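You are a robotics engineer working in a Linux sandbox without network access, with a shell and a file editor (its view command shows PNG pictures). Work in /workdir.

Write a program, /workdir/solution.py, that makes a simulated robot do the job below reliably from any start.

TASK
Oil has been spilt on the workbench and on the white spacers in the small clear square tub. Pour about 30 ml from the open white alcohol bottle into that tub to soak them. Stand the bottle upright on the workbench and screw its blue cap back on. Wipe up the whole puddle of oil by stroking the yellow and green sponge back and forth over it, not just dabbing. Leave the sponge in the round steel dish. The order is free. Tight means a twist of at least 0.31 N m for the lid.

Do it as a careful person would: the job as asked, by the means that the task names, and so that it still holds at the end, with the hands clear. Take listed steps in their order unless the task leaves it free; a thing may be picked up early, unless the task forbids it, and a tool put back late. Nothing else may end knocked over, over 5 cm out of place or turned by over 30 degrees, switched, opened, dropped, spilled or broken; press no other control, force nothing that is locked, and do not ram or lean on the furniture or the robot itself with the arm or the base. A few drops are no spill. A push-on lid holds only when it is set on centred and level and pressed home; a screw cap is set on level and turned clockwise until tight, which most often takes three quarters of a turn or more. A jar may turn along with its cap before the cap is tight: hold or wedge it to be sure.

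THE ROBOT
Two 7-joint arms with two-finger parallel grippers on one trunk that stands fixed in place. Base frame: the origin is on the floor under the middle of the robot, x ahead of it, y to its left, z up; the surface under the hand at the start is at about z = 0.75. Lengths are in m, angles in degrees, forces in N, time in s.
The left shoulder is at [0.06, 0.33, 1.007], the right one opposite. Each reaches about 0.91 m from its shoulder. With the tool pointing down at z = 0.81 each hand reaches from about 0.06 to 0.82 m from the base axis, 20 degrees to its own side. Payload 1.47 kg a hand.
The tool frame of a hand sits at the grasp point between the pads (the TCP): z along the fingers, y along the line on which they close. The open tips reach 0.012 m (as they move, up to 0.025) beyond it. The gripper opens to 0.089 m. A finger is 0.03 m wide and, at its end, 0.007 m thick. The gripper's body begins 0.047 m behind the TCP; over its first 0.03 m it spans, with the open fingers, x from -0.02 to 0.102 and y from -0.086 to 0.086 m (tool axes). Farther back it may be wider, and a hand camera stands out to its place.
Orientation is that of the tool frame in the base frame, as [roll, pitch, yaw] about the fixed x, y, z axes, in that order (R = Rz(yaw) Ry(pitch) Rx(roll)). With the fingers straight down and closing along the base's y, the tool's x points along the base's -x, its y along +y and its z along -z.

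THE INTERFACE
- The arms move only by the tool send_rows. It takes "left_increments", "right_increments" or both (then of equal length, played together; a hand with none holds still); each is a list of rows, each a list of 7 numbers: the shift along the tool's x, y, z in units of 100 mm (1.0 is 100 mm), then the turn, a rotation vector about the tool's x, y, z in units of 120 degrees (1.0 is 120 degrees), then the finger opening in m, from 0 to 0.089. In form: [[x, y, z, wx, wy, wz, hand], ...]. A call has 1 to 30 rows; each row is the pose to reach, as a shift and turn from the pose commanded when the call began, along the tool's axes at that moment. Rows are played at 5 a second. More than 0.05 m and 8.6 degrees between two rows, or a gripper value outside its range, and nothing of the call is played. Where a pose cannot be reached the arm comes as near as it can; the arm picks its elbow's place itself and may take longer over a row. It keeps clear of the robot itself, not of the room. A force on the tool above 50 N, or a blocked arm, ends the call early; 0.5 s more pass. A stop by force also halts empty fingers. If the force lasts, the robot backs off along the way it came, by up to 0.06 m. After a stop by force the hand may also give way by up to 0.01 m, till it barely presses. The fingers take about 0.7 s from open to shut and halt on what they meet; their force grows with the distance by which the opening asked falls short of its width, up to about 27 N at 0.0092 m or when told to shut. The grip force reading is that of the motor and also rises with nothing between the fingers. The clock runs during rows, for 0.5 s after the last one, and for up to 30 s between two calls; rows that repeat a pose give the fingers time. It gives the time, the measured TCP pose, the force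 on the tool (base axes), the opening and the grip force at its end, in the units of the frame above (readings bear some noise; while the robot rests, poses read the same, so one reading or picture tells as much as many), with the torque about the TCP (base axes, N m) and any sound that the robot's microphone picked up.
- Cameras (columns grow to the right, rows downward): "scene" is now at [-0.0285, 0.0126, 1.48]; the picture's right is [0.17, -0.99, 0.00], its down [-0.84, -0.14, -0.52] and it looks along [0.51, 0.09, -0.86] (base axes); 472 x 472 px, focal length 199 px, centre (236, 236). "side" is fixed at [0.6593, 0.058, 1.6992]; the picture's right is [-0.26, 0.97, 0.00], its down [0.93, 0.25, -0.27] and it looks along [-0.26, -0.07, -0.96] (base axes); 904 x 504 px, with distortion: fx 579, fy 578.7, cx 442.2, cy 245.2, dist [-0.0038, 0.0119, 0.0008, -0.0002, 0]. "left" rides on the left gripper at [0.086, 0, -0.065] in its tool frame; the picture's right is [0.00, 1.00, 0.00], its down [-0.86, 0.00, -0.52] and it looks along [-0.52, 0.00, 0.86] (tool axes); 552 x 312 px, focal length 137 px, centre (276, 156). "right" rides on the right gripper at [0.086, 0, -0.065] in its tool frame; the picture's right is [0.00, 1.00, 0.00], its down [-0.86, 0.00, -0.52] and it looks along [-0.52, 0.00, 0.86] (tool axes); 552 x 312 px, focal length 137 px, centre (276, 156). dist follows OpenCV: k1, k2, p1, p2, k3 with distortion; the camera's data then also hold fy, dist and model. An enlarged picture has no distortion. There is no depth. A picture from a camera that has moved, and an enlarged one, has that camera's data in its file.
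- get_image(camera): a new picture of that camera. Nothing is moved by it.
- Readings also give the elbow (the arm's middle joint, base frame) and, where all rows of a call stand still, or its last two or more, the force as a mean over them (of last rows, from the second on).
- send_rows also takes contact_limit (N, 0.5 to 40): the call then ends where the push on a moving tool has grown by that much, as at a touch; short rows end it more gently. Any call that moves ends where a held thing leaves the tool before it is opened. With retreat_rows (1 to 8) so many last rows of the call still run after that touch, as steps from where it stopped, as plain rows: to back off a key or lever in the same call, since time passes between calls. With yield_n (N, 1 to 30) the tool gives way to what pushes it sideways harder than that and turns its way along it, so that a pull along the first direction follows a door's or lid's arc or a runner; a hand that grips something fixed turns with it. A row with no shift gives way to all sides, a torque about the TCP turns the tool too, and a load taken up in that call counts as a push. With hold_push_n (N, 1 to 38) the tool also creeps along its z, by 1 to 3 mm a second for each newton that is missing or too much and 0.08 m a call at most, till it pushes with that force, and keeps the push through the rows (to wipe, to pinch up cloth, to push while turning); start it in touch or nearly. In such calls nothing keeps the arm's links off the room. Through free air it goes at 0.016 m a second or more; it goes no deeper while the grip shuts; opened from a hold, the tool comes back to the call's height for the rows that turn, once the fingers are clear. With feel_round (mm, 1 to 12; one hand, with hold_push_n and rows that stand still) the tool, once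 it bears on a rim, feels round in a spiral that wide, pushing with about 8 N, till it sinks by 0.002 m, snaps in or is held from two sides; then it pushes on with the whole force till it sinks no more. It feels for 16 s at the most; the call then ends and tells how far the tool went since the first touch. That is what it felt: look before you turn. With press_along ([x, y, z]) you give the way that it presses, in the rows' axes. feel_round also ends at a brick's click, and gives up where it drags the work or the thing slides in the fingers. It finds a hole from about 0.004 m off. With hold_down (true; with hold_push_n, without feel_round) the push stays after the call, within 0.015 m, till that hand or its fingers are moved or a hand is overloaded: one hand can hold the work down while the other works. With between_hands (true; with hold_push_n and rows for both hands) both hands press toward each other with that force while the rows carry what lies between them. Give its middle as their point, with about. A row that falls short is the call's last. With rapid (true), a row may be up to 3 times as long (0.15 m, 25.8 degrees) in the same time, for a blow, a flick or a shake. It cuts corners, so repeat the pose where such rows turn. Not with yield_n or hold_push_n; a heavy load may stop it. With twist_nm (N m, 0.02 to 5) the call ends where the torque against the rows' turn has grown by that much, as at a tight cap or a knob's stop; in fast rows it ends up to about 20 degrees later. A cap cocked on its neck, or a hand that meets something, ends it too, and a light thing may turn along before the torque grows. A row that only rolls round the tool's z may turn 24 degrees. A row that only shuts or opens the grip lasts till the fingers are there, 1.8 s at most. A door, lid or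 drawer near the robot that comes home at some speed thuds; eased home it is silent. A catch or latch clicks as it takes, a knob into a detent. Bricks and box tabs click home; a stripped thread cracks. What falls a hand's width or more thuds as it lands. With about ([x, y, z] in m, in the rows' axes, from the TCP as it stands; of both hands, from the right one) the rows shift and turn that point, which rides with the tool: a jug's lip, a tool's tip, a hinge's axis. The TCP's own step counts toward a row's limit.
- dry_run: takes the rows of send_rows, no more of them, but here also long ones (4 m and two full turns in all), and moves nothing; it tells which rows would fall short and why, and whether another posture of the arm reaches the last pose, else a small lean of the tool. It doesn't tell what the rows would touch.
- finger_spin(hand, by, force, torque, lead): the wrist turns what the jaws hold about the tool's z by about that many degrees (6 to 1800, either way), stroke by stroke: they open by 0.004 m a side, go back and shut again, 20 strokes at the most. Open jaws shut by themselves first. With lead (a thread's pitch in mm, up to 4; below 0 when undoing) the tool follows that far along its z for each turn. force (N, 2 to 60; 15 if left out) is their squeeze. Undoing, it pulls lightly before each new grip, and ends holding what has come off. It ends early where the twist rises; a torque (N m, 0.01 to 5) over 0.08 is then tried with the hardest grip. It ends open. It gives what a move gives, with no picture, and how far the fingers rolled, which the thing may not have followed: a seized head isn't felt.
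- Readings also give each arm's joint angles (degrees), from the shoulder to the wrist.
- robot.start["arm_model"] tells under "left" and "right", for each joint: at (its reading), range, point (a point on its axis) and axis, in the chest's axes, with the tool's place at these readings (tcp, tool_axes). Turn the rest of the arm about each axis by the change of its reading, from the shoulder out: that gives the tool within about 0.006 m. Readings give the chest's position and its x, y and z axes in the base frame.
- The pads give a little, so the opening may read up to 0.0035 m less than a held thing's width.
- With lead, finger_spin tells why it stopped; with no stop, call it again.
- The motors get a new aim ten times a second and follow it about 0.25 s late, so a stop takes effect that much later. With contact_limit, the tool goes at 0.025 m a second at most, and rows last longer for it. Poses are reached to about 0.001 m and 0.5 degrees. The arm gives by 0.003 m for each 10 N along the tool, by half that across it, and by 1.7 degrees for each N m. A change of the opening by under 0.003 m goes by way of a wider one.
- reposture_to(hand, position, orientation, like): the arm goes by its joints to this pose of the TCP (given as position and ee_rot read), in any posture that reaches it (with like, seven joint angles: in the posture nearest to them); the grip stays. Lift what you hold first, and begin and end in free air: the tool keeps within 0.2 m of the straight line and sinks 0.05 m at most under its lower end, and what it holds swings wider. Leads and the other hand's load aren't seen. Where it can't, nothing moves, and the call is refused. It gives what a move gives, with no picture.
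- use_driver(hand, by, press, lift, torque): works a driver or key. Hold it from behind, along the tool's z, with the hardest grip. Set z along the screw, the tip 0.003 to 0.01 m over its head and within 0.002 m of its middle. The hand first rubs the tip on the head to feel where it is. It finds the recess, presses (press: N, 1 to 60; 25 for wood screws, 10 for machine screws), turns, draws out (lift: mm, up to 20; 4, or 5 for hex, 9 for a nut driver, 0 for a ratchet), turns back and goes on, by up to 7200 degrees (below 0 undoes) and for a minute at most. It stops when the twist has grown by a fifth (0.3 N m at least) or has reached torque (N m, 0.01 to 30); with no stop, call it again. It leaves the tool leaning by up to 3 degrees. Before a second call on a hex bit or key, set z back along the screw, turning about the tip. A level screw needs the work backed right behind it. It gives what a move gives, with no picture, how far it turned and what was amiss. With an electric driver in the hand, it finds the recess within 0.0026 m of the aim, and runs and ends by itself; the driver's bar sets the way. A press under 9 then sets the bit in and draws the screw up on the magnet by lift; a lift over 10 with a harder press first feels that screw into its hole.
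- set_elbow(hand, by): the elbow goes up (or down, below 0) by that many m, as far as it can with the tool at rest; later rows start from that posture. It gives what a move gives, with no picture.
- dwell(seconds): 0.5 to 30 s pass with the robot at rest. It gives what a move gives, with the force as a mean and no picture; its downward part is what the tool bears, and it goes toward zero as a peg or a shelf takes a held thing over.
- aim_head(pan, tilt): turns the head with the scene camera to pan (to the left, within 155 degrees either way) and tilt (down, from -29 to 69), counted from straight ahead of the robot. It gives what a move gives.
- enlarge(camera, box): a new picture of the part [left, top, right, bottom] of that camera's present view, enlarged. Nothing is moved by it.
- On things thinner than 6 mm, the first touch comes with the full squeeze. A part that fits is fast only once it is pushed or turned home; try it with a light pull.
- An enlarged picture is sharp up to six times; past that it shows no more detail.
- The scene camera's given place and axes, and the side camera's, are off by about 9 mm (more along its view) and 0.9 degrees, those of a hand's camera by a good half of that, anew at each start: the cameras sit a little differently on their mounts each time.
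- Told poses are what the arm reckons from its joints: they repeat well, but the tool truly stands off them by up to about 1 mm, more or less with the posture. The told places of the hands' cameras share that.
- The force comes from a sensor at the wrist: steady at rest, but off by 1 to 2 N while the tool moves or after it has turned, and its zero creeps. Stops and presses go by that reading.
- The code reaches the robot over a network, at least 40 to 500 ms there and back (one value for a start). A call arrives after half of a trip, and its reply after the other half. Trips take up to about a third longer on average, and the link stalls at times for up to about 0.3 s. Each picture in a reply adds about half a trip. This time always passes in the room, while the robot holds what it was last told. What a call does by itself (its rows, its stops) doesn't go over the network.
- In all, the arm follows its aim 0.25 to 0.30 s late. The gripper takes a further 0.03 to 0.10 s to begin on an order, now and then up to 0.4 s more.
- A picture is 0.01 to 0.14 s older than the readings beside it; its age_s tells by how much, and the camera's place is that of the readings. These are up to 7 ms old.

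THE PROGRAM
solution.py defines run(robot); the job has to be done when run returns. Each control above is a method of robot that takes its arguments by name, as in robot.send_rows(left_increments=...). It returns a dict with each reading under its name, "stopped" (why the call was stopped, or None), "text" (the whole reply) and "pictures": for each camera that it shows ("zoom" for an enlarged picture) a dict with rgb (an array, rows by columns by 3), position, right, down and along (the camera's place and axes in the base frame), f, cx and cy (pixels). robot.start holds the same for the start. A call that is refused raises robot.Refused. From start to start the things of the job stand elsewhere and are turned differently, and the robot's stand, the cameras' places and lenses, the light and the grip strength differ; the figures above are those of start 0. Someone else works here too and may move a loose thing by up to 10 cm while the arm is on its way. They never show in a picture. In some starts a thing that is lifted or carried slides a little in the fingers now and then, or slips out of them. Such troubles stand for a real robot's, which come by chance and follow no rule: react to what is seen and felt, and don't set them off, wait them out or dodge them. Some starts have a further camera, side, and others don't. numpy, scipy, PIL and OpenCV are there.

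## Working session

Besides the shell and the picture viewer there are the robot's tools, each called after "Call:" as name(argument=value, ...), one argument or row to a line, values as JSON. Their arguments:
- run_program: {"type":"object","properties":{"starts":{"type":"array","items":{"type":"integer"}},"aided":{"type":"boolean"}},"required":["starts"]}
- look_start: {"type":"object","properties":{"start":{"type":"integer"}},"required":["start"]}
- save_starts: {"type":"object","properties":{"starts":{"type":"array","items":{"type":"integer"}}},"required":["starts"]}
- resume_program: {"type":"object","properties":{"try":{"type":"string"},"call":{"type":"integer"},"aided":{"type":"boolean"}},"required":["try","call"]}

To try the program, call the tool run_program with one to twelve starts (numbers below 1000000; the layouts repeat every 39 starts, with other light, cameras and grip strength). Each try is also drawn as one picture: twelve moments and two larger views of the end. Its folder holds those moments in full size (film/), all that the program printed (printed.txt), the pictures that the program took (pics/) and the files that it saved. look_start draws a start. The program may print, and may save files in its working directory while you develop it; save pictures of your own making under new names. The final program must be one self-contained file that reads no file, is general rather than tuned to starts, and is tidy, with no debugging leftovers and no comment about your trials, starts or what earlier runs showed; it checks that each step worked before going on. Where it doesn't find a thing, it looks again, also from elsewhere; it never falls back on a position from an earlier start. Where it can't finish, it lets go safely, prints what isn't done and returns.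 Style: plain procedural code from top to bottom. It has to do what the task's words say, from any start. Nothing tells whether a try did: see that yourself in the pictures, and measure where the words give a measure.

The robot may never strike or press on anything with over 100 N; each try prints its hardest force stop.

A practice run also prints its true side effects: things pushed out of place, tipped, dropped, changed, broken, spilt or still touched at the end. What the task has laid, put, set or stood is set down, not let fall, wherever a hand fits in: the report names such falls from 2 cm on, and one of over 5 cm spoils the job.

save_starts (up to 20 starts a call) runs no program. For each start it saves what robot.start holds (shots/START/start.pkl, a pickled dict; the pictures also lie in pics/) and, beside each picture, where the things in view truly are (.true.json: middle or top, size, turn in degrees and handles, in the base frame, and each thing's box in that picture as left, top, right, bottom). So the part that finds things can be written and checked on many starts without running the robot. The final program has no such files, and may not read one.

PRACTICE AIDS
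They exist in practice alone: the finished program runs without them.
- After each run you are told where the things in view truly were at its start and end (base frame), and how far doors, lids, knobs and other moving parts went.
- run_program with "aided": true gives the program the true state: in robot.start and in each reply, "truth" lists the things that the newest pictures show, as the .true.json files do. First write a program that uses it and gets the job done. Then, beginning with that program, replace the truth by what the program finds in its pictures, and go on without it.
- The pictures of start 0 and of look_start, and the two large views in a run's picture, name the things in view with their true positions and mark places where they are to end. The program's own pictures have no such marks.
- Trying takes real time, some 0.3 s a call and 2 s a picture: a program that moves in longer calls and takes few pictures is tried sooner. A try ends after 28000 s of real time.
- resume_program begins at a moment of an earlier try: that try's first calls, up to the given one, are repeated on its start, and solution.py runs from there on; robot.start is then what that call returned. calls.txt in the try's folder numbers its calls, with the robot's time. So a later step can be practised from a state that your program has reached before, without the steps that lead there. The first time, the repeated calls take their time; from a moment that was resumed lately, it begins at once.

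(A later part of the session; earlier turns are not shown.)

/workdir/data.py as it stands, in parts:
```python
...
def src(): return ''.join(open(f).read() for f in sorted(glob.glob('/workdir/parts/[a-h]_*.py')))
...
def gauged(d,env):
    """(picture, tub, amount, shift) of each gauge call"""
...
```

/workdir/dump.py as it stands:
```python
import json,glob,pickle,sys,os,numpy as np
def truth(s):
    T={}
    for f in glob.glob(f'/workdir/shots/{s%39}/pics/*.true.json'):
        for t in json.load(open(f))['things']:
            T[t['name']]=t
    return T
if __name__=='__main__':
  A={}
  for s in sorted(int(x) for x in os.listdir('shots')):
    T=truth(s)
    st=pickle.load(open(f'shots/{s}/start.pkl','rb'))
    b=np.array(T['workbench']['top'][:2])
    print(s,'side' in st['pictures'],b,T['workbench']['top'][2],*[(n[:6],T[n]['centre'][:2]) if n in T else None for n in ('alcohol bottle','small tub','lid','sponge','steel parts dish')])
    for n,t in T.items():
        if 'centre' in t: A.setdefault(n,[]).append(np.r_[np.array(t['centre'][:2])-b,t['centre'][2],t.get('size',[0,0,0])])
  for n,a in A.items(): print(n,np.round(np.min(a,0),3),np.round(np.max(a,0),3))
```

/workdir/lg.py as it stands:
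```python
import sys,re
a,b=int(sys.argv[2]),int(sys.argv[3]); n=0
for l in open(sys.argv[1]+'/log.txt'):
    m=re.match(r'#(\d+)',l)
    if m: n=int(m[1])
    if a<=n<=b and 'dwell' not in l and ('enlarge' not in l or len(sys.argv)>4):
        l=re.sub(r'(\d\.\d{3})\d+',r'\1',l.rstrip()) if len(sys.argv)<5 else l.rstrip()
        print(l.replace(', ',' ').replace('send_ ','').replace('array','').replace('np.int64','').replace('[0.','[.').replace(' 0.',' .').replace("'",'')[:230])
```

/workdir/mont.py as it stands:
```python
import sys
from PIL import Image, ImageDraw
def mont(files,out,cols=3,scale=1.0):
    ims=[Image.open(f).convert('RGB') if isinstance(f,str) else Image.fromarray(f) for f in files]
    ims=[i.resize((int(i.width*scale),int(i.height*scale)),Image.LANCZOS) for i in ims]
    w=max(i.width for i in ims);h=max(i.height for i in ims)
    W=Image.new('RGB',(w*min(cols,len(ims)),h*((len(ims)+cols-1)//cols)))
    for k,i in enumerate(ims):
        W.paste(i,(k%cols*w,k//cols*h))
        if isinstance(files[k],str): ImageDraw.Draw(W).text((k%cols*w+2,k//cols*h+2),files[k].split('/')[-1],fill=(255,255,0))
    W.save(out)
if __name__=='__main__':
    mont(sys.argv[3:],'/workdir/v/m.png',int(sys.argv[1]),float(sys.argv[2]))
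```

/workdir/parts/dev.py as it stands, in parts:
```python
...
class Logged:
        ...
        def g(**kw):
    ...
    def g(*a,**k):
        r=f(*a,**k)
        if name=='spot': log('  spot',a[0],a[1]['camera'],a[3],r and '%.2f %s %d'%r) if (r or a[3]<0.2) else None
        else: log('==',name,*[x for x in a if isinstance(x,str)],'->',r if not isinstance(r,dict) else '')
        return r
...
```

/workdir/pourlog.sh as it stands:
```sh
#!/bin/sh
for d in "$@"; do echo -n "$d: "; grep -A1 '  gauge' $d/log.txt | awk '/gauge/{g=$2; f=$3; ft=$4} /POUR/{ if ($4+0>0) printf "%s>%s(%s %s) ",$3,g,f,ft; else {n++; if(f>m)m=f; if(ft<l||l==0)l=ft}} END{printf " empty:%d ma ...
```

Call:
run_program(
  starts=[7,8,10,13,14,16,17,18],
)

```text
start 7: the program ran to its end; ended at 309 s after 128 calls; force stops 0; side effects: none; picture: runs/024_start7/film.png
truly, at the start (base frame, m): alcohol bottle middle [0.58, 0.2, 0.824], turned -90.0 degrees; small tub middle [0.58, 0.32, 0.771], turned -90.0 degrees; workbench top [0.82, -0.05, 0.75], turned -90.0 degrees; sponge middle [0.56, -0.1, 0.766]; steel parts dish middle [0.69, -0.07, 0.765], turned -90.0 degrees; lid middle [0.51, 0.14, 0.758], turned -90.0 degrees; nylon spacer middle [0.568, 0.308, 0.76], turned -90.0 degrees; nylon spacer middle [0.568, 0.332, 0.76], turned -90.0 degrees; nylon spacer middle [0.582, 0.32, 0.76], turned -90.0 degrees; bench scale tare button middle [0.724, 0.18, 0.769], slid to -0.0 (shut 0.0, open 0.002)
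truly, at the end (base frame, m): alcohol bottle middle [0.496, 0.261, 0.824], turned -89.0 degrees; small tub middle [0.58, 0.32, 0.771], turned -90.0 degrees; workbench top [0.82, -0.05, 0.75], turned -90.0 degrees; sponge middle [0.558, -0.097, 0.766]; steel parts dish middle [0.69, -0.07, 0.765], turned -90.0 degrees; lid middle [0.496, 0.261, 0.894], turned -120.0 degrees; nylon spacer middle [0.568, 0.308, 0.76], turned -90.0 degrees; nylon spacer middle [0.581, 0.32, 0.76], turned -90.0 degrees; nylon spacer middle [0.568, 0.332, 0.76], turned -90.0 degrees; bench scale tare button middle [0.724, 0.18, 0.769], slid to -0.0 (shut 0.0, open 0.002); wire offcut middle [0.735, -0.21, 0.751], turned -69.0 degrees; checker button middle [0.732, 0.372, 0.768], slid to -0.0 (shut 0.0, open 0.002); rotary tool switch middle [0.766, -0.393, 0.79], slid to 0.0 (shut 0.0, open 0.01); green motor driver board middle [0.8, -0.205, 0.775], turned -90.0 degrees; sprung jaw of the board holder middle [0.8, -0.243, 0.769], slid to 0.0038 (shut 0.0, open 0.014); pack checker middle [0.766, 0.372, 0.769], turned -90.0 degrees
truly, parts that move: bench scale tare button slides from 0 (shut) to 2 (open) mm: -0 at the start, -0 to -0 on the way, -0 at the end; sprung jaw of the board holder slides from 0 (shut) to 14 (open) mm: 3.8 at the start, 3.8 to 3.8 on the way, 3.8 at the end; checker button slides from 0 (shut) to 2 (open) mm: -0 at the start, -0 to -0 on the way, -0 at the end; rotary tool switch slides from 0 (shut) to 10 (open) mm: 0 at the start, 0 to 0 on the way, 0 at the end; charger switch slides from 0 (shut) to 10 (open) mm: 0 at the start, 0 to 0 on the way, 0 at the end; top drawer unit drawer slides from 0 (shut) to 455 (open) mm: 0 at the start, 0 to 0 on the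 way, 0 at the end
Not done: leaving the sponge in the dish (the right hand does not reach [0.69 0.02 1.  ]).

start 8: the program ran to its end; ended at 391 s after 145 calls; force stops 0; side effects: none; picture: runs/024_start8/film.png
truly, at the start (base frame, m): alcohol bottle middle [0.599, 0.165, 0.824], turned 93.0 degrees; small tub middle [0.626, 0.328, 0.771], turned 62.0 degrees; workbench top [0.82, -0.15, 0.75], turned -90.0 degrees; sponge middle [0.58, -0.303, 0.766]; steel parts dish middle [0.671, -0.162, 0.765], turned 37.0 degrees; lid middle [0.51, 0.04, 0.758], turned -90.0 degrees
truly, at the end (base frame, m): alcohol bottle middle [0.536, 0.213, 0.824], turned 92.0 degrees; small tub middle [0.626, 0.328, 0.771], turned 62.0 degrees; workbench top [0.82, -0.15, 0.75], turned -90.0 degrees; sponge middle [0.674, -0.161, 0.781]; steel parts dish middle [0.671, -0.161, 0.765], turned 37.0 degrees; lid middle [0.536, 0.213, 0.894], turned 31.0 degrees; nylon spacer middle [0.631, 0.312, 0.76], turned 62.0 degrees; nylon spacer middle [0.624, 0.329, 0.76], turned 62.0 degrees; nylon spacer middle [0.642, 0.333, 0.76], turned 62.0 degrees; checker button middle [0.732, 0.272, 0.768], slid to -0.0 (shut 0.0, open 0.002); bench scale tare button middle [0.724, 0.08, 0.769], slid to -0.0 (shut 0.0, open 0.002); pack checker middle [0.766, 0.272, 0.769], turned -90.0 degrees; wire offcut middle [0.764, -0.226, 0.751], turned -33.0 degrees; green motor driver board middle [0.8, -0.305, 0.775], turned -90.0 degrees; charger switch middle [0.792, 0.363, 0.772], slid to 0.0 (shut 0.0, open 0.01); sprung jaw of the board holder middle [0.8, -0.343, 0.769], slid to 0.0038 (shut 0.0, open 0.014)
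truly, parts that move: sprung jaw of the board holder slides from 0 (shut) to 14 (open) mm: 3.8 at the start, 3.8 to 3.8 on the way, 3.8 at the end; rotary tool switch slides from 0 (shut) to 10 (open) mm: 0 at the start, 0 to 0 on the way, 0 at the end; bench scale tare button slides from 0 (shut) to 2 (open) mm: -0 at the start, -0 to -0 on the way, -0 at the end; checker button slides from 0 (shut) to 2 (open) mm: -0 at the start, -0 to -0 on the way, -0 at the end; charger switch slides from 0 (shut) to 10 (open) mm: 0 at the start, 0 to 0 on the way, 0 at the end; top drawer unit drawer slides from 0 (shut) to 455 (open) mm: 0 at the start, 0 to 0 on the way, 0 at the end; heat dial turns from 0 (shut) to 180 (open) degrees: 0 at the start, 0 to 0 on the way, 0 at the end

start 10: the program ran to its end; ended at 331 s after 131 calls; force stops 0; side effects: none; picture: runs/024_start10/film.png
truly, at the start (base frame, m): alcohol bottle middle [0.58, 0.2, 0.824], turned -90.0 degrees; small tub middle [0.58, 0.32, 0.771], turned -90.0 degrees; workbench top [0.82, -0.05, 0.75], turned -90.0 degrees; sponge middle [0.56, -0.1, 0.766]; steel parts dish middle [0.69, -0.07, 0.765], turned -90.0 degrees; lid middle [0.51, 0.14, 0.758], turned -90.0 degrees; nylon spacer middle [0.568, 0.308, 0.76], turned -90.0 degrees; nylon spacer middle [0.568, 0.332, 0.76], turned -90.0 degrees; nylon spacer middle [0.582, 0.32, 0.76], turned -90.0 degrees
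truly, at the end (base frame, m): alcohol bottle middle [0.507, 0.249, 0.824], turned -87.0 degrees; small tub middle [0.58, 0.32, 0.771], turned -90.0 degrees; workbench top [0.82, -0.05, 0.75], turned -90.0 degrees; sponge middle [0.561, -0.097, 0.766]; steel parts dish middle [0.69, -0.07, 0.765], turned -90.0 degrees; lid middle [0.507, 0.249, 0.894], turned -124.0 degrees; nylon spacer middle [0.568, 0.308, 0.76], turned -90.0 degrees; nylon spacer middle [0.582, 0.32, 0.76], turned -90.0 degrees; nylon spacer middle [0.568, 0.332, 0.76], turned -90.0 degrees; bench scale tare button middle [0.724, 0.18, 0.769], slid to -0.0 (shut 0.0, open 0.002); checker button middle [0.732, 0.372, 0.768], slid to -0.0 (shut 0.0, open 0.002); rotary tool switch middle [0.766, -0.393, 0.79], slid to 0.0 (shut 0.0, open 0.01); green motor driver board middle [0.8, -0.205, 0.775], turned -90.0 degrees; sprung jaw of the board holder middle [0.8, -0.243, 0.769], slid to 0.0038 (shut 0.0, open 0.014); wire offcut middle [0.764, -0.126, 0.751], turned -33.0 degrees; pack checker middle [0.766, 0.372, 0.769], turned -90.0 degrees
truly, parts that move: rotary tool switch slides from 0 (shut) to 10 (open) mm: 0 at the start, 0 to 0 on the way, 0 at the end; sprung jaw of the board holder slides from 0 (shut) to 14 (open) mm: 3.8 at the start, 3.8 to 3.8 on the way, 3.8 at the end; sanding drum turns from 0 (shut) to 360 (open) degrees: -0 at the start, -0 to -0 on the way, -0 at the end; bench scale tare button slides from 0 (shut) to 2 (open) mm: -0 at the start, -0 to -0 on the way, -0 at the end; checker button slides from 0 (shut) to 2 (open) mm: -0 at the start, -0 to -0 on the way, -0 at the end; charger switch slides from 0 (shut) to 10 (open) mm: 0 at the start, 0 to 0 on the way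, 0 at the end; top drawer unit drawer slides from 0 (shut) to 455 (open) mm: 0 at the start, 0 to 0 on the way, 0 at the end
Not done: leaving the sponge in the dish (the right hand does not reach [0.69 0.02 1.  ]).

start 13: the program ran to its end; ended at 314 s after 137 calls; force stops 0; side effects: none; picture: runs/024_start13/film.png
truly, at the start (base frame, m): alcohol bottle middle [0.495, 0.09, 0.824], turned 110.0 degrees; small tub middle [0.455, 0.249, 0.771], turned -118.0 degrees; workbench top [0.67, -0.15, 0.75], turned -90.0 degrees; sponge middle [0.402, -0.375, 0.766]; steel parts dish middle [0.434, -0.251, 0.765], turned 90.0 degrees; lid middle [0.36, 0.04, 0.758], turned -90.0 degrees; iron cord middle [0.667, -0.06, 0.757]; green motor driver board middle [0.65, -0.305, 0.775], turned -90.0 degrees; bench scale tare button middle [0.574, 0.08, 0.769], slid to -0.0 (shut 0.0, open 0.002); nylon spacer middle [0.439, 0.244, 0.76], turned -118.0 degrees; nylon spacer middle [0.457, 0.248, 0.76], turned -118.0 degrees; board holder middle [0.65, -0.305, 0.763], turned -90.0 degrees; nylon spacer middle [0.45, 0.265, 0.76], turned -118.0 degrees; sprung jaw of the board holder middle [0.65, -0.343, 0.769], slid to 0.0038 (shut 0.0, open 0.014); soldering iron middle [0.771, -0.17, 0.792], turned -90.0 degrees; iron stand middle [0.76, -0.17, 0.779], turned -90.0 degrees
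truly, at the end (base frame, m): alcohol bottle middle [0.458, 0.392, 0.824], turned 151.0 degrees; small tub middle [0.455, 0.249, 0.771], turned -118.0 degrees; workbench top [0.67, -0.15, 0.75], turned -90.0 degrees; sponge middle [0.436, -0.251, 0.78]; steel parts dish middle [0.434, -0.251, 0.765], turned 90.0 degrees; lid middle [0.458, 0.392, 0.894], turned 59.0 degrees; checker button middle [0.582, 0.272, 0.768], slid to -0.0 (shut 0.0, open 0.002); nylon spacer middle [0.457, 0.248, 0.76], turned -118.0 degrees; nylon spacer middle [0.45, 0.265, 0.76], turned -118.0 degrees; nylon spacer middle [0.439, 0.244, 0.76], turned -118.0 degrees; pack checker middle [0.616, 0.272, 0.769], turned -90.0 degrees; green motor driver board middle [0.65, -0.305, 0.775], turned -90.0 degrees; wire offcut middle [0.614, -0.226, 0.751], turned -33.0 degrees; sprung jaw of the board holder middle [0.65, -0.343, 0.769], slid to 0.0038 (shut 0.0, open 0.014); charger switch middle [0.642, 0.363, 0.772], slid to 0.0 (shut 0.0, open 0.01); board holder middle [0.65, -0.305, 0.763], turned -90.0 degrees
truly, parts that move: bench scale tare button slides from 0 (shut) to 2 (open) mm: -0 at the start, -0 to -0 on the way, -0 at the end; sprung jaw of the board holder slides from 0 (shut) to 14 (open) mm: 3.8 at the start, 3.8 to 3.8 on the way, 3.8 at the end; rotary tool switch slides from 0 (shut) to 10 (open) mm: 0 at the start, 0 to 0 on the way, 0 at the end; brass wool slides from 0 (shut) to 10 (open) mm: -0 at the start, -0 to -0 on the way, -0 at the end; checker button slides from 0 (shut) to 2 (open) mm: -0 at the start, -0 to -0 on the way, -0 at the end; charger switch slides from 0 (shut) to 10 (open) mm: 0 at the start, 0 to 0 on the way, 0 at the end; top drawer unit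 drawer slides from 0 (shut) to 455 (open) mm: 0 at the start, 0 to 0 on the way, 0 at the end; sanding drum turns from 0 (shut) to 360 (open) degrees: -0 at the start, -0 to -0 on the way, -0 at the end

start 14: the program ran to its end; ended at 330 s after 145 calls; force stops 0; side effects: none; picture: runs/024_start14/film.png
truly, at the start (base frame, m): alcohol bottle middle [0.571, 0.183, 0.824], turned -39.0 degrees; small tub middle [0.537, 0.509, 0.771], turned 13.0 degrees; workbench top [0.82, -0.1, 0.75], turned -90.0 degrees; sponge middle [0.547, -0.306, 0.766]; steel parts dish middle [0.685, -0.168, 0.765], turned -93.0 degrees; nylon spacer middle [0.528, 0.495, 0.76], turned 13.0 degrees; nylon spacer middle [0.537, 0.511, 0.76], turned 13.0 degrees; nylon spacer middle [0.551, 0.5, 0.76], turned 13.0 degrees; lid middle [0.51, 0.09, 0.758], turned -90.0 degrees; checker button middle [0.732, 0.322, 0.768], slid to -0.0 (shut 0.0, open 0.002)
truly, at the end (base frame, m): alcohol bottle middle [0.543, 0.211, 0.824], turned -41.0 degrees; small tub middle [0.537, 0.509, 0.771], turned 13.0 degrees; workbench top [0.82, -0.1, 0.75], turned -90.0 degrees; sponge middle [0.686, -0.169, 0.783]; steel parts dish middle [0.685, -0.168, 0.765], turned -93.0 degrees; lid middle [0.543, 0.211, 0.894], turned -122.0 degrees; checker button middle [0.732, 0.322, 0.768], slid to -0.0 (shut 0.0, open 0.002); bench scale tare button middle [0.724, 0.13, 0.769], slid to -0.0 (shut 0.0, open 0.002); wire offcut middle [0.735, -0.26, 0.751], turned -69.0 degrees; green motor driver board middle [0.8, -0.255, 0.775], turned -90.0 degrees; pack checker middle [0.766, 0.322, 0.769], turned -90.0 degrees; nylon spacer middle [0.528, 0.495, 0.76], turned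 13.0 degrees; wire offcut middle [0.764, -0.176, 0.751], turned -33.0 degrees; nylon spacer middle [0.551, 0.499, 0.76], turned 13.0 degrees; sprung jaw of the board holder middle [0.8, -0.293, 0.769], slid to 0.0038 (shut 0.0, open 0.014); nylon spacer middle [0.537, 0.511, 0.76], turned 13.0 degrees
truly, parts that move: checker button slides from 0 (shut) to 2 (open) mm: -0 at the start, -0 to -0 on the way, -0 at the end; sprung jaw of the board holder slides from 0 (shut) to 14 (open) mm: 3.8 at the start, 3.8 to 3.8 on the way, 3.8 at the end; rotary tool switch slides from 0 (shut) to 10 (open) mm: 0 at the start, 0 to 0 on the way, 0 at the end; bench scale tare button slides from 0 (shut) to 2 (open) mm: -0 at the start, -0 to -0 on the way, -0 at the end; charger switch slides from 0 (shut) to 10 (open) mm: 0 at the start, 0 to 0 on the way, 0 at the end; top drawer unit drawer slides from 0 (shut) to 455 (open) mm: 0 at the start, 0 to 0 on the way, 0 at the end; brass insert slides from 0 (shut) to 6 (open) mm: 0 at the start, 0 to 0 on the way, 0 at the end

start 16: the program ran to its end; ended at 329 s after 141 calls; force stops 0; side effects: none; picture: runs/024_start16/film.png
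truly, at the start (base frame, m): alcohol bottle middle [0.58, 0.248, 0.824], turned 94.0 degrees; small tub middle [0.611, 0.394, 0.771], turned 163.0 degrees; workbench top [0.82, -0.1, 0.75], turned -90.0 degrees; sponge middle [0.542, -0.271, 0.766]; steel parts dish middle [0.665, -0.107, 0.765], turned 91.0 degrees; lid middle [0.51, 0.09, 0.758], turned -90.0 degrees
truly, at the end (base frame, m): alcohol bottle middle [0.53, 0.214, 0.824], turned 87.0 degrees; small tub middle [0.611, 0.394, 0.771], turned 163.0 degrees; workbench top [0.82, -0.1, 0.75], turned -90.0 degrees; sponge middle [0.666, -0.106, 0.782]; steel parts dish middle [0.665, -0.106, 0.765], turned 91.0 degrees; lid middle [0.53, 0.214, 0.894], turned -124.0 degrees; nylon spacer middle [0.61, 0.392, 0.76], turned 163.0 degrees; nylon spacer middle [0.603, 0.409, 0.76], turned 163.0 degrees; nylon spacer middle [0.626, 0.402, 0.76], turned 163.0 degrees; checker button middle [0.732, 0.322, 0.768], slid to -0.0 (shut 0.0, open 0.002); bench scale tare button middle [0.724, 0.13, 0.769], slid to -0.0 (shut 0.0, open 0.002); green motor driver board middle [0.8, -0.255, 0.775], turned -90.0 degrees; pack checker middle [0.766, 0.322, 0.769], turned -90.0 degrees; wire offcut middle [0.764, -0.176, 0.751], turned -33.0 degrees; sprung jaw of the board holder middle [0.8, -0.293, 0.769], slid to 0.0038 (shut 0.0, open 0.014); board holder middle [0.8, -0.255, 0.763], turned -90.0 degrees
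truly, parts that move: sprung jaw of the board holder slides from 0 (shut) to 14 (open) mm: 3.8 at the start, 3.8 to 3.8 on the way, 3.8 at the end; rotary tool switch slides from 0 (shut) to 10 (open) mm: 0 at the start, 0 to 0 on the way, 0 at the end; checker button slides from 0 (shut) to 2 (open) mm: -0 at the start, -0 to -0 on the way, -0 at the end; bench scale tare button slides from 0 (shut) to 2 (open) mm: -0 at the start, -0 to -0 on the way, -0 at the end; charger switch slides from 0 (shut) to 10 (open) mm: 0 at the start, 0 to 0 on the way, 0 at the end; top drawer unit drawer slides from 0 (shut) to 455 (open) mm: 0 at the start, 0 to 0 on the way, 0 at the end; heat dial turns from 0 (shut) to 180 (open) degrees: 0 at the start, 0 to 0 on the way, 0 at the end; brass wool slides from 0 (shut) to 10 (open) mm: -0 at the start, -0 to -0 on the way, -0 at the end

start 17: the program ran to its end; ended at 324 s after 138 calls; force stops 0; side effects: none; picture: runs/024_start17/film.png
truly, at the start (base frame, m): alcohol bottle middle [0.48, 0.05, 0.824], turned -90.0 degrees; small tub middle [0.48, 0.17, 0.771], turned -90.0 degrees; workbench top [0.72, -0.2, 0.75], turned -90.0 degrees; sponge middle [0.46, -0.25, 0.766]; steel parts dish middle [0.59, -0.22, 0.765], turned -90.0 degrees; nylon spacer middle [0.468, 0.158, 0.76], turned -90.0 degrees; nylon spacer middle [0.468, 0.182, 0.76], turned -90.0 degrees; nylon spacer middle [0.482, 0.17, 0.76], turned -90.0 degrees; lid middle [0.41, -0.01, 0.758], turned -90.0 degrees; bench scale tare button middle [0.624, 0.03, 0.769], slid to -0.0 (shut 0.0, open 0.002); pack checker middle [0.666, 0.222, 0.769], turned -90.0 degrees; wire offcut middle [0.664, -0.276, 0.751], turned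 -33.0 degrees; wire offcut middle [0.635, -0.36, 0.751], turned -69.0 degrees; bench scale middle [0.71, 0.085, 0.759], turned -90.0 degrees; green motor driver board middle [0.7, -0.355, 0.775], turned -90.0 degrees; board holder middle [0.7, -0.355, 0.763], turned -90.0 degrees
truly, at the end (base frame, m): alcohol bottle middle [0.531, 0.331, 0.824], turned -57.0 degrees; small tub middle [0.48, 0.17, 0.771], turned -90.0 degrees; workbench top [0.72, -0.2, 0.75], turned -90.0 degrees; sponge middle [0.592, -0.219, 0.781]; steel parts dish middle [0.59, -0.22, 0.765], turned -90.0 degrees; lid middle [0.531, 0.331, 0.894], turned 56.0 degrees; checker button middle [0.632, 0.222, 0.768], slid to -0.0 (shut 0.0, open 0.002); nylon spacer middle [0.468, 0.182, 0.76], turned -90.0 degrees; nylon spacer middle [0.482, 0.17, 0.76], turned -90.0 degrees; nylon spacer middle [0.468, 0.158, 0.76], turned -90.0 degrees; pack checker middle [0.666, 0.222, 0.769], turned -90.0 degrees; charger switch middle [0.692, 0.313, 0.772], slid to 0.0 (shut 0.0, open 0.01); wire offcut middle [0.664, -0.276, 0.751], turned -33.0 degrees; wire offcut middle [0.635, -0.36, 0.751], turned -69.0 degrees; green motor driver board middle [0.7, -0.355, 0.775], turned -90.0 degrees; board holder middle [0.7, -0.355, 0.763], turned -90.0 degrees
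truly, parts that move: bench scale tare button slides from 0 (shut) to 2 (open) mm: -0 at the start, -0 to -0 on the way, -0 at the end; sprung jaw of the board holder slides from 0 (shut) to 14 (open) mm: 3.8 at the start, 3.8 to 3.8 on the way, 3.8 at the end; checker button slides from 0 (shut) to 2 (open) mm: -0 at the start, -0 to -0 on the way, -0 at the end; charger switch slides from 0 (shut) to 10 (open) mm: 0 at the start, 0 to 0 on the way, 0 at the end; top drawer unit drawer slides from 0 (shut) to 455 (open) mm: 0 at the start, 0 to 0 on the way, 0 at the end

start 18: the program ran to its end; ended at 317 s after 139 calls; force stops 0; side effects: none; picture: runs/024_start18/film.png
truly, at the start (base frame, m): alcohol bottle middle [0.493, 0.112, 0.824], turned -24.0 degrees; small tub middle [0.479, 0.225, 0.771], turned -20.0 degrees; workbench top [0.82, -0.2, 0.75], turned -90.0 degrees; sponge middle [0.56, -0.419, 0.766]; steel parts dish middle [0.601, -0.235, 0.765], turned -77.0 degrees; nylon spacer middle [0.464, 0.218, 0.76], turned -20.0 degrees; nylon spacer middle [0.48, 0.227, 0.76], turned -20.0 degrees; nylon spacer middle [0.486, 0.21, 0.76], turned -20.0 degrees; lid middle [0.51, -0.01, 0.758], turned -90.0 degrees
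truly, at the end (base frame, m): alcohol bottle middle [0.604, 0.131, 0.824], turned -19.0 degrees; small tub middle [0.479, 0.225, 0.771], turned -20.0 degrees; workbench top [0.82, -0.2, 0.75], turned -90.0 degrees; sponge middle [0.604, -0.234, 0.782]; steel parts dish middle [0.601, -0.234, 0.765], turned -77.0 degrees; lid middle [0.604, 0.131, 0.894], turned 28.0 degrees; nylon spacer middle [0.48, 0.227, 0.76], turned -21.0 degrees; nylon spacer middle [0.486, 0.21, 0.76], turned -20.0 degrees; nylon spacer middle [0.464, 0.218, 0.76], turned -20.0 degrees; checker button middle [0.732, 0.222, 0.768], slid to -0.0 (shut 0.0, open 0.002); pack checker middle [0.766, 0.222, 0.769], turned -90.0 degrees; charger switch middle [0.792, 0.313, 0.772], slid to 0.0 (shut 0.0, open 0.01); bench scale tare button middle [0.724, 0.03, 0.769], slid to -0.0 (shut 0.0, open 0.002); green motor driver board middle [0.8, -0.355, 0.775], turned -90.0 degrees
truly, parts that move: sprung jaw of the board holder slides from 0 (shut) to 14 (open) mm: 3.8 at the start, 3.8 to 3.8 on the way, 3.8 at the end; bench scale tare button slides from 0 (shut) to 2 (open) mm: -0 at the start, -0 to -0 on the way, -0 at the end; rotary tool switch slides from 0 (shut) to 10 (open) mm: 0 at the start, 0 to 0 on the way, 0 at the end; checker button slides from 0 (shut) to 2 (open) mm: -0 at the start, -0 to -0 on the way, -0 at the end; charger switch slides from 0 (shut) to 10 (open) mm: 0 at the start, 0 to 0 on the way, 0 at the end; top drawer unit drawer slides from 0 (shut) to 455 (open) mm: 0 at the start, 0 to 0 on the way, 0 at the end; sanding drum turns from 0 (shut) to 360 (open) degrees: -0 at the start, -0 to -0 on the way, -0 at the end
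```

```bash
cd /workdir; ./pourlog.sh runs/024*; for d in runs/024*; do echo $d $(grep -h 'INDISH\|TWIST' $d/log.txt) $(grep 'spot dish right' $d/log.txt|tail -1); grep -h 'REFUSED\|thud\|left the tool\|>>\|crack\|click' $d/log.txt | cut -c1-220 | sort | uniq -c | head -5; done; tail -22 runs/024_start14/log.txt | cut -c1-200
```

```text
runs/024_start10: 85.6>16.7(0.060 0.145) 86.8>27.2(0.065 0.143) 86.6>32.0(0.063 0.146)  empty:8 max 0.013 foot 0.128
runs/024_start13: 85.6>20.2(0.047 0.141) 86.8>30.3(0.045 0.145)  empty:8 max 0.009 foot 0.127
runs/024_start14: 85.6>20.9(0.055 0.148) 86.7>20.9(0.058 0.148) 87.9>20.9(0.057 0.148) 89.1>21.2(0.055 0.149) 90.3>29.9(0.059 0.148)  empty:8 max 0.009 foot 0.122
runs/024_start16: 85.6>18.8(0.056 0.136) 86.8>29.9(0.058 0.139)  empty:8 max 0.013 foot 0.119
runs/024_start17: 85.6>19.8(0.067 0.141) 86.8>31.0(0.065 0.145)  empty:8 max 0.013 foot 0.126
runs/024_start18: 85.6>17.8(0.067 0.142) 86.8>29.9(0.068 0.143)  empty:8 max 0.009 foot 0.127
runs/024_start7: 85.6>19.5(0.067 0.141) 86.8>29.2(0.071 0.141)  empty:8 max 0.014 foot 0.125
runs/024_start8: 88.0>13.2(0.052 0.139) 89.2>25.8(0.057 0.139) 89.3>30.6(0.056 0.143)  empty:10 max 0.010 foot 0.124
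runs/024_start10 TWIST 0.45 turns 0.73 spot dish right 0.25 0.56 [ 0.6887 -0.0701] 0
      1     >> the left tool went since the first touch: [-0.0012, 0.002, -0.0094]
      1 #23 reposture_to REFUSED it found no way there; nothing moved
      1 #24 reposture_to REFUSED it found no way there; nothing moved
      1 #58 reposture_to REFUSED it found no way there; nothing moved
      1 #60 reposture_to REFUSED it found no way there; nothing moved
runs/024_start13 TWIST 0.45 turns 0.74 INDISH 0.59 1.00 spot dish right 0.02 0.52 [ 0.435 -0.2511] 0
      1     >> the left tool went since the first touch: [-0.0029, 0.0011, -0.0094]
      1 #23 reposture_to REFUSED it found no way there; nothing moved
      1 #24 reposture_to REFUSED it found no way there; nothing moved
      1 #56 reposture_to REFUSED it found no way there; nothing moved
      1 #58 reposture_to REFUSED it found no way there; nothing moved
runs/024_start14 TWIST 0.50 turns 0.71 INDISH 0.66 1.00 spot dish right 0.02 0.69 [ 0.6837 -0.1687] 0
      1 #23 reposture_to REFUSED it found no way there; nothing moved
      1 #24 reposture_to REFUSED it found no way there; nothing moved
      1 #62 reposture_to REFUSED it found no way there; nothing moved
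      1 #64 reposture_to REFUSED it found no way there; nothing moved
runs/024_start16 TWIST 0.49 turns 0.72 INDISH 0.53 1.00 spot dish right 0.02 0.55 [ 0.6643 -0.1075] 0
      1     >> the left tool went since the first touch: [-0.0017, 0.0021, -0.0093]
      1 #126 reposture_to REFUSED it found no way there; nothing moved
      1 #23 reposture_to REFUSED it found no way there; nothing moved
      1 #24 reposture_to REFUSED it found no way there; nothing moved
      1 #56 reposture_to REFUSED it found no way there; nothing moved
runs/024_start17 TWIST 0.53 turns 0.72 INDISH 0.62 1.00 spot dish right 0.02 0.63 [ 0.5901 -0.2204] 0
      1 #23 reposture_to REFUSED it found no way there; nothing moved
      1 #24 reposture_to REFUSED it found no way there; nothing moved
      1 #56 reposture_to REFUSED it found no way there; nothing moved
      1 #58 reposture_to REFUSED it found no way there; nothing moved
runs/024_start18 TWIST 0.53 turns 0.69 INDISH 0.64 1.00 spot dish right 0.02 0.65 [ 0.6015 -0.2353] 0
      1     >> the left tool went since the first touch: [-0.0015, 0.0028, -0.0094]
      1 #23 reposture_to REFUSED it found no way there; nothing moved
      1 #24 reposture_to REFUSED it found no way there; nothing moved
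      1 #56 reposture_to REFUSED it found no way there; nothing moved
      1 #58 reposture_to REFUSED it found no way there; nothing moved
runs/024_start7 TWIST 0.50 turns 0.72 spot dish right 0.25 0.59 [ 0.6872 -0.0682] 0
      1 #23 reposture_to REFUSED it found no way there; nothing moved
      1 #24 reposture_to REFUSED it found no way there; nothing moved
      1 #56 reposture_to REFUSED it found no way there; nothing moved
      1 #58 reposture_to REFUSED it found no way there; nothing moved
runs/024_start8 TWIST 0.53 turns 0.72 INDISH 0.55 1.00 spot dish right 0.02 0.61 [ 0.6718 -0.1641] 0
      1     >> the left tool went since the first touch: [-0.0019, 0.0027, -0.0095]
      1 #23 reposture_to REFUSED it found no way there; nothing moved
      1 #24 reposture_to REFUSED it found no way there; nothing moved
      1 #62 reposture_to REFUSED it found no way there; nothing moved
      1 #64 reposture_to REFUSED it found no way there; nothing moved
#130 enlarge {'camera': 'left', 'box': [272, 76, 433, 167]}
== oil_left -> []
== wipe_oil -> None
#131 enlarge {'camera': 'scene', 'box': [196, 197, 275, 276]}
#132 repos  t 302.4 R [0.6827, -0.0828, 1.0002] [-180, 0, -90] F [0.1, 0.0, -0.4] Mz -0.03 w 46.8 5.2 q [21, 47, 0, 42, 0, 90, 111]   
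#133 send_  t 303.9 R [0.6816, -0.083, 0.8901] [-180, 0, -90] F [0.6, -0.1, -0.4] Mz -0.03 w 46.8 5.1 q [22, 44, 0, 64, 0, 70, 111]   
#134 enlarge {'camera': 'right', 'box': [120, 0, 432, 176]}
  spot dish right 0.02 0.69 [ 0.6837 -0.1687] 0
#135 send_  t 306.4 R [0.6839, -0.1679, 0.8493] [180, 0, -90] F [0.2, 0.0, -0.5] Mz -0.02 w 46.8 5.3 q [15, 41, -1, 77, 1, 61, 103]   
#136 send_  t 308.8 R [0.684, -0.168, 0.8499] [180, 0, -90] F [0.4, 0.0, -0.6] Mz -0.03 w 31.2 8.9 q [15, 40, -1, 77, 1, 61, 103]   
#137 send_  t 315.4 R [0.6845, -0.1669, 0.8012] [-180, -10, -90] F [0.4, 2.0, 6.5] Mz -0.03 w 32.0 11.3 q [21, 47, -6, 75, -5, 60, 110]   
#138 send_  t 318.9 R [0.6862, -0.1692, 0.7946] [-179, 0, -90] F [-0.4, -0.5, 11.4] Mz -0.03 w 32.5 13.0 q [15, 44, -1, 80, 1, 53, 103]   
#139 send_  t 321.5 R [0.6872, -0.1687, 0.7986] [-179, 0, -90] F [0.3, -0.1, -0.2] Mz -0.03 w 71.5 0.0 q [15, 44, -1, 81, 1, 53, 103]   
#140 send_  t 323.1 R [0.6848, -0.1695, 0.8775] [-180, 0, -90] F [0.4, 0.1, -0.3] Mz -0.03 w 71.5 0.0 q [16, 39, -2, 76, 1, 64, 103]   
#141 send_  t 324.1 R [0.6854, -0.1696, 0.8893] [-180, 0, -90] F [0.4, -0.4, 0.0] Mz -0.02 w 71.5 0.0 q [16, 38, -2, 75, 1, 66, 103]   
#142 send_  t 325.6 R [0.6834, -0.0827, 0.9098] [-180, 0, -90] F [0.3, -0.2, -0.2] Mz -0.03 w 71.5 0.0 q [22, 44, -1, 61, 1, 73, 111]   
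#143 enlarge {'camera': 'right', 'box': [159, 8, 391, 139]}
INDISH 0.66 1.00
== leave_sponge -> None
#144 send_  t 327.2 R [0.6839, -0.083, 0.9998] [-180, 0, -90] F [0.6, 0.0, -0.2] Mz -0.03 w 71.5 0.0 q [22, 48, -1, 40, 1, 91, 111]   
#145 repos  t 330.0 R [0.5295, -0.2406, 1.1002] [180, -10, 0] F [0.3, -0.1, -0.2] Mz 0.01 w 71.5 0.0 q [8, -8, 3, 106, -1, 71, 11]   
== clear_hands -> None
```

View /workdir/runs/024_start17/film.png

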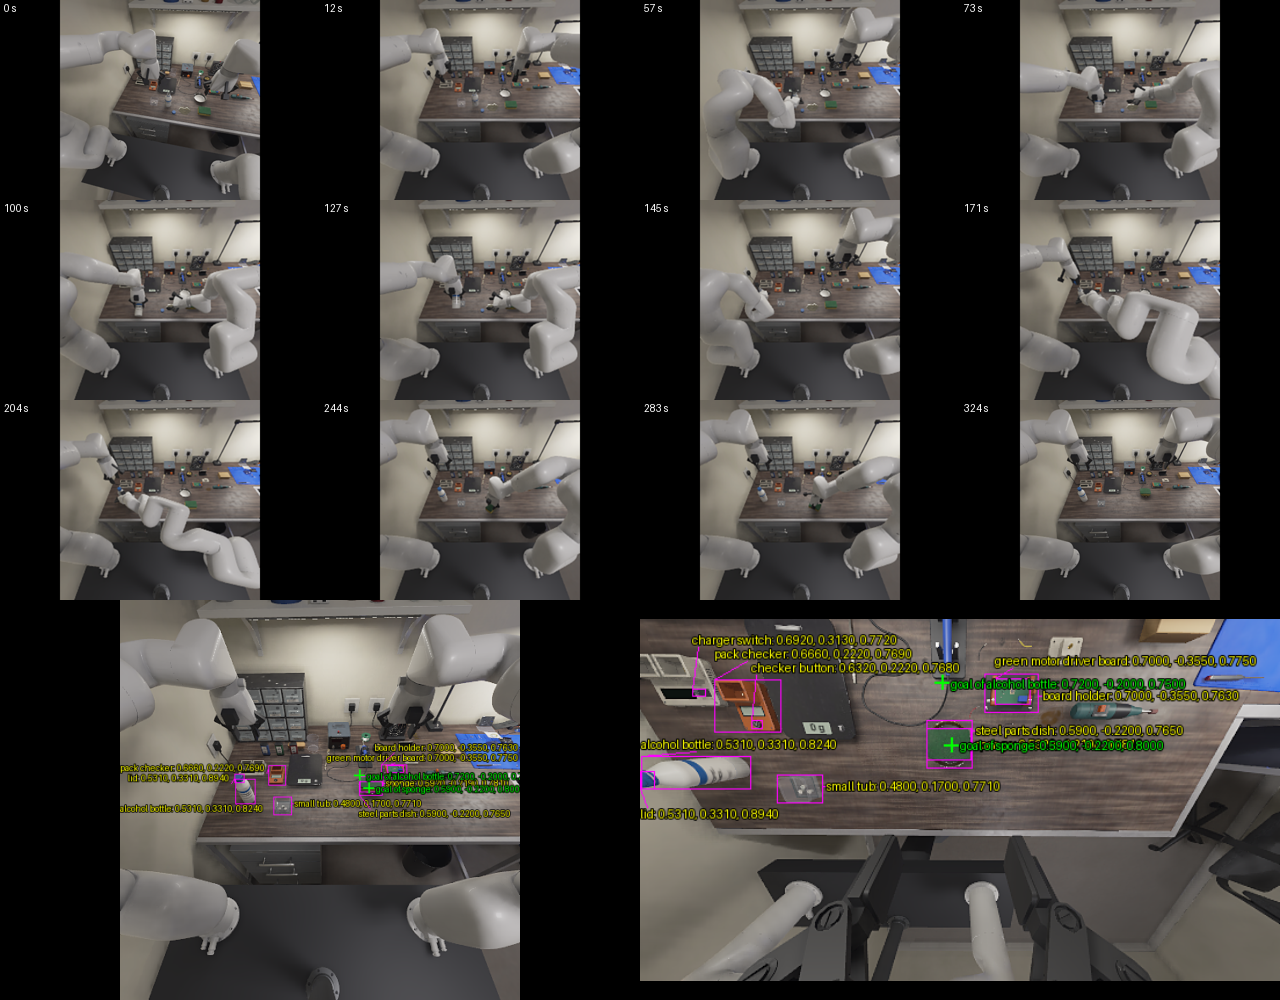

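```bash
cd /workdir && cat > t15.py <<'E'
from data import *
import sys
exec(src())
d=sys.argv[1]; G=gauged(d,globals())[-int(sys.argv[2]):]
os.system('python3 mont.py 3 0.8 '+' '.join(g[0]['file'] for g in G))
E
python3 t15.py runs/024_start14 6; python3 lg.py runs/024_start14 44 70 | grep -v gauge | cut -c1-150
```

```text
POUR tilt 82.0 0
#45  t 107.0 L [.469 .509 .822] [-180 22 0] F [.0 .2 -1.9] Mz .03 w 52.0 27.2 q [-13 22 -7 110 -5 67 -17]
POUR tilt 83.2 0
#47  t 111.7 L [.469 .508 .821] [180 23 0] F [-0.2 .3 -1.8] Mz .04 w 52.0 26.4 q [-13 23 -7 109 -5 68 -17]
POUR tilt 84.4 0
#49  t 116.3 L [.469 .509 .823] [-180 25 0] F [.2 .1 -1.8] Mz .03 w 52.0 26.8 q [-13 24 -7 108 -5 70 -17]
POUR tilt 85.6 20.885
#51  t 120.9 L [.469 .508 .822] [-180 26 0] F [.0 .3 -1.9] Mz .04 w 52.0 26.7 q [-13 25 -7 107 -5 71 -17]
POUR tilt 86.7 20.885
#53  t 125.6 L [.469 .508 .823] [-180 27 0] F [-0.3 .3 -1.7] Mz .05 w 52.0 26.4 q [-12 26 -7 105 -6 73 -17]
POUR tilt 87.9 20.885
#55  t 130.2 L [.469 .508 .824] [180 28 0] F [.0 .1 -1.8] Mz .04 w 52.0 27.6 q [-12 27 -7 104 -6 75 -16]
POUR tilt 89.1 21.234
#57  t 134.8 L [.469 .508 .824] [180 29 0] F [-0.1 .4 -1.5] Mz .06 w 52.0 27.0 q [-12 28 -7 103 -6 76 -16]
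POUR tilt 90.3 29.936
#59  t 138.2 L [.469 .509 .940] [-180 3 0] F [-0.4 .5 -1.6] Mz .02 w 52.0 27.0 q [-14 0 -8 121 -1 61 -22]
#60  t 140.2 R [.465 .279 1.000] [180 -60 68] F [-0.6 .2 -0.2] Mz -0.02 w 88.9 .0 q [25 33 27 101 -48 -10 25]
#61 repos  t 143.4 R [.530 -0.239 1.099] [-180 -10 0] F [-0.8 .0 .0] Mz .1 w 88.9 .0 q [6 -8 4 106 -1 71 11]
== pour -> 29.936
#62 reposture_to REFUSED it found no way there; nothing moved
#63 repos  t 146.1 L [.602 .273 .929] [171 -33 -2] F [-0.5 .4 -1.2] Mz -0.01 w 52.0 26.6 q [0 1 7 135 30 11 -26]
#64 reposture_to REFUSED it found no way there; nothing moved
#65 repos  t 147.6 L [.587 .219 .933] [171 -45 4] F [-0.6 .6 -1.0] Mz -0.05 w 52.0 26.2 q [8 2 13 141 47 -13 -28]
#66 repos  t 148.9 L [.532 .212 .940] [180 -55 6] F [-0.1 .2 -1.2] Mz -0.02 w 52.0 26.7 q [18 3 18 148 66 -39 -32]
#67  t 151.0 L [.532 .212 .859] [180 -55 6] F [-0.2 .3 -1.0] Mz -0.05 w 52.0 26.4 q [16 20 17 150 47 -52 -13]
#68 {contact_limit: 3} t 154.1 L [.532 .212 .836] [180 -55 6] F [.1 -0.2 -0.4] Mz .01 w 52.0 26.4 q [16 26 16 150 43 -56 -10]  stopped in row 12 (left
#69  t 155.3 L [.532 .212 .836] [180 -55 6] F [.0 -0.2 .0] Mz .03 w 88.9 .0 q [16 26 16 150 43 -56 -10]
#70  t 157.3 L [.532 .211 1.000] [180 -55 6] F [-0.2 .1 .6] Mz -0.02 w 88.9 .1 q [20 -3 18 140 87 -34 -56]
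== stand_bottle -> None
```

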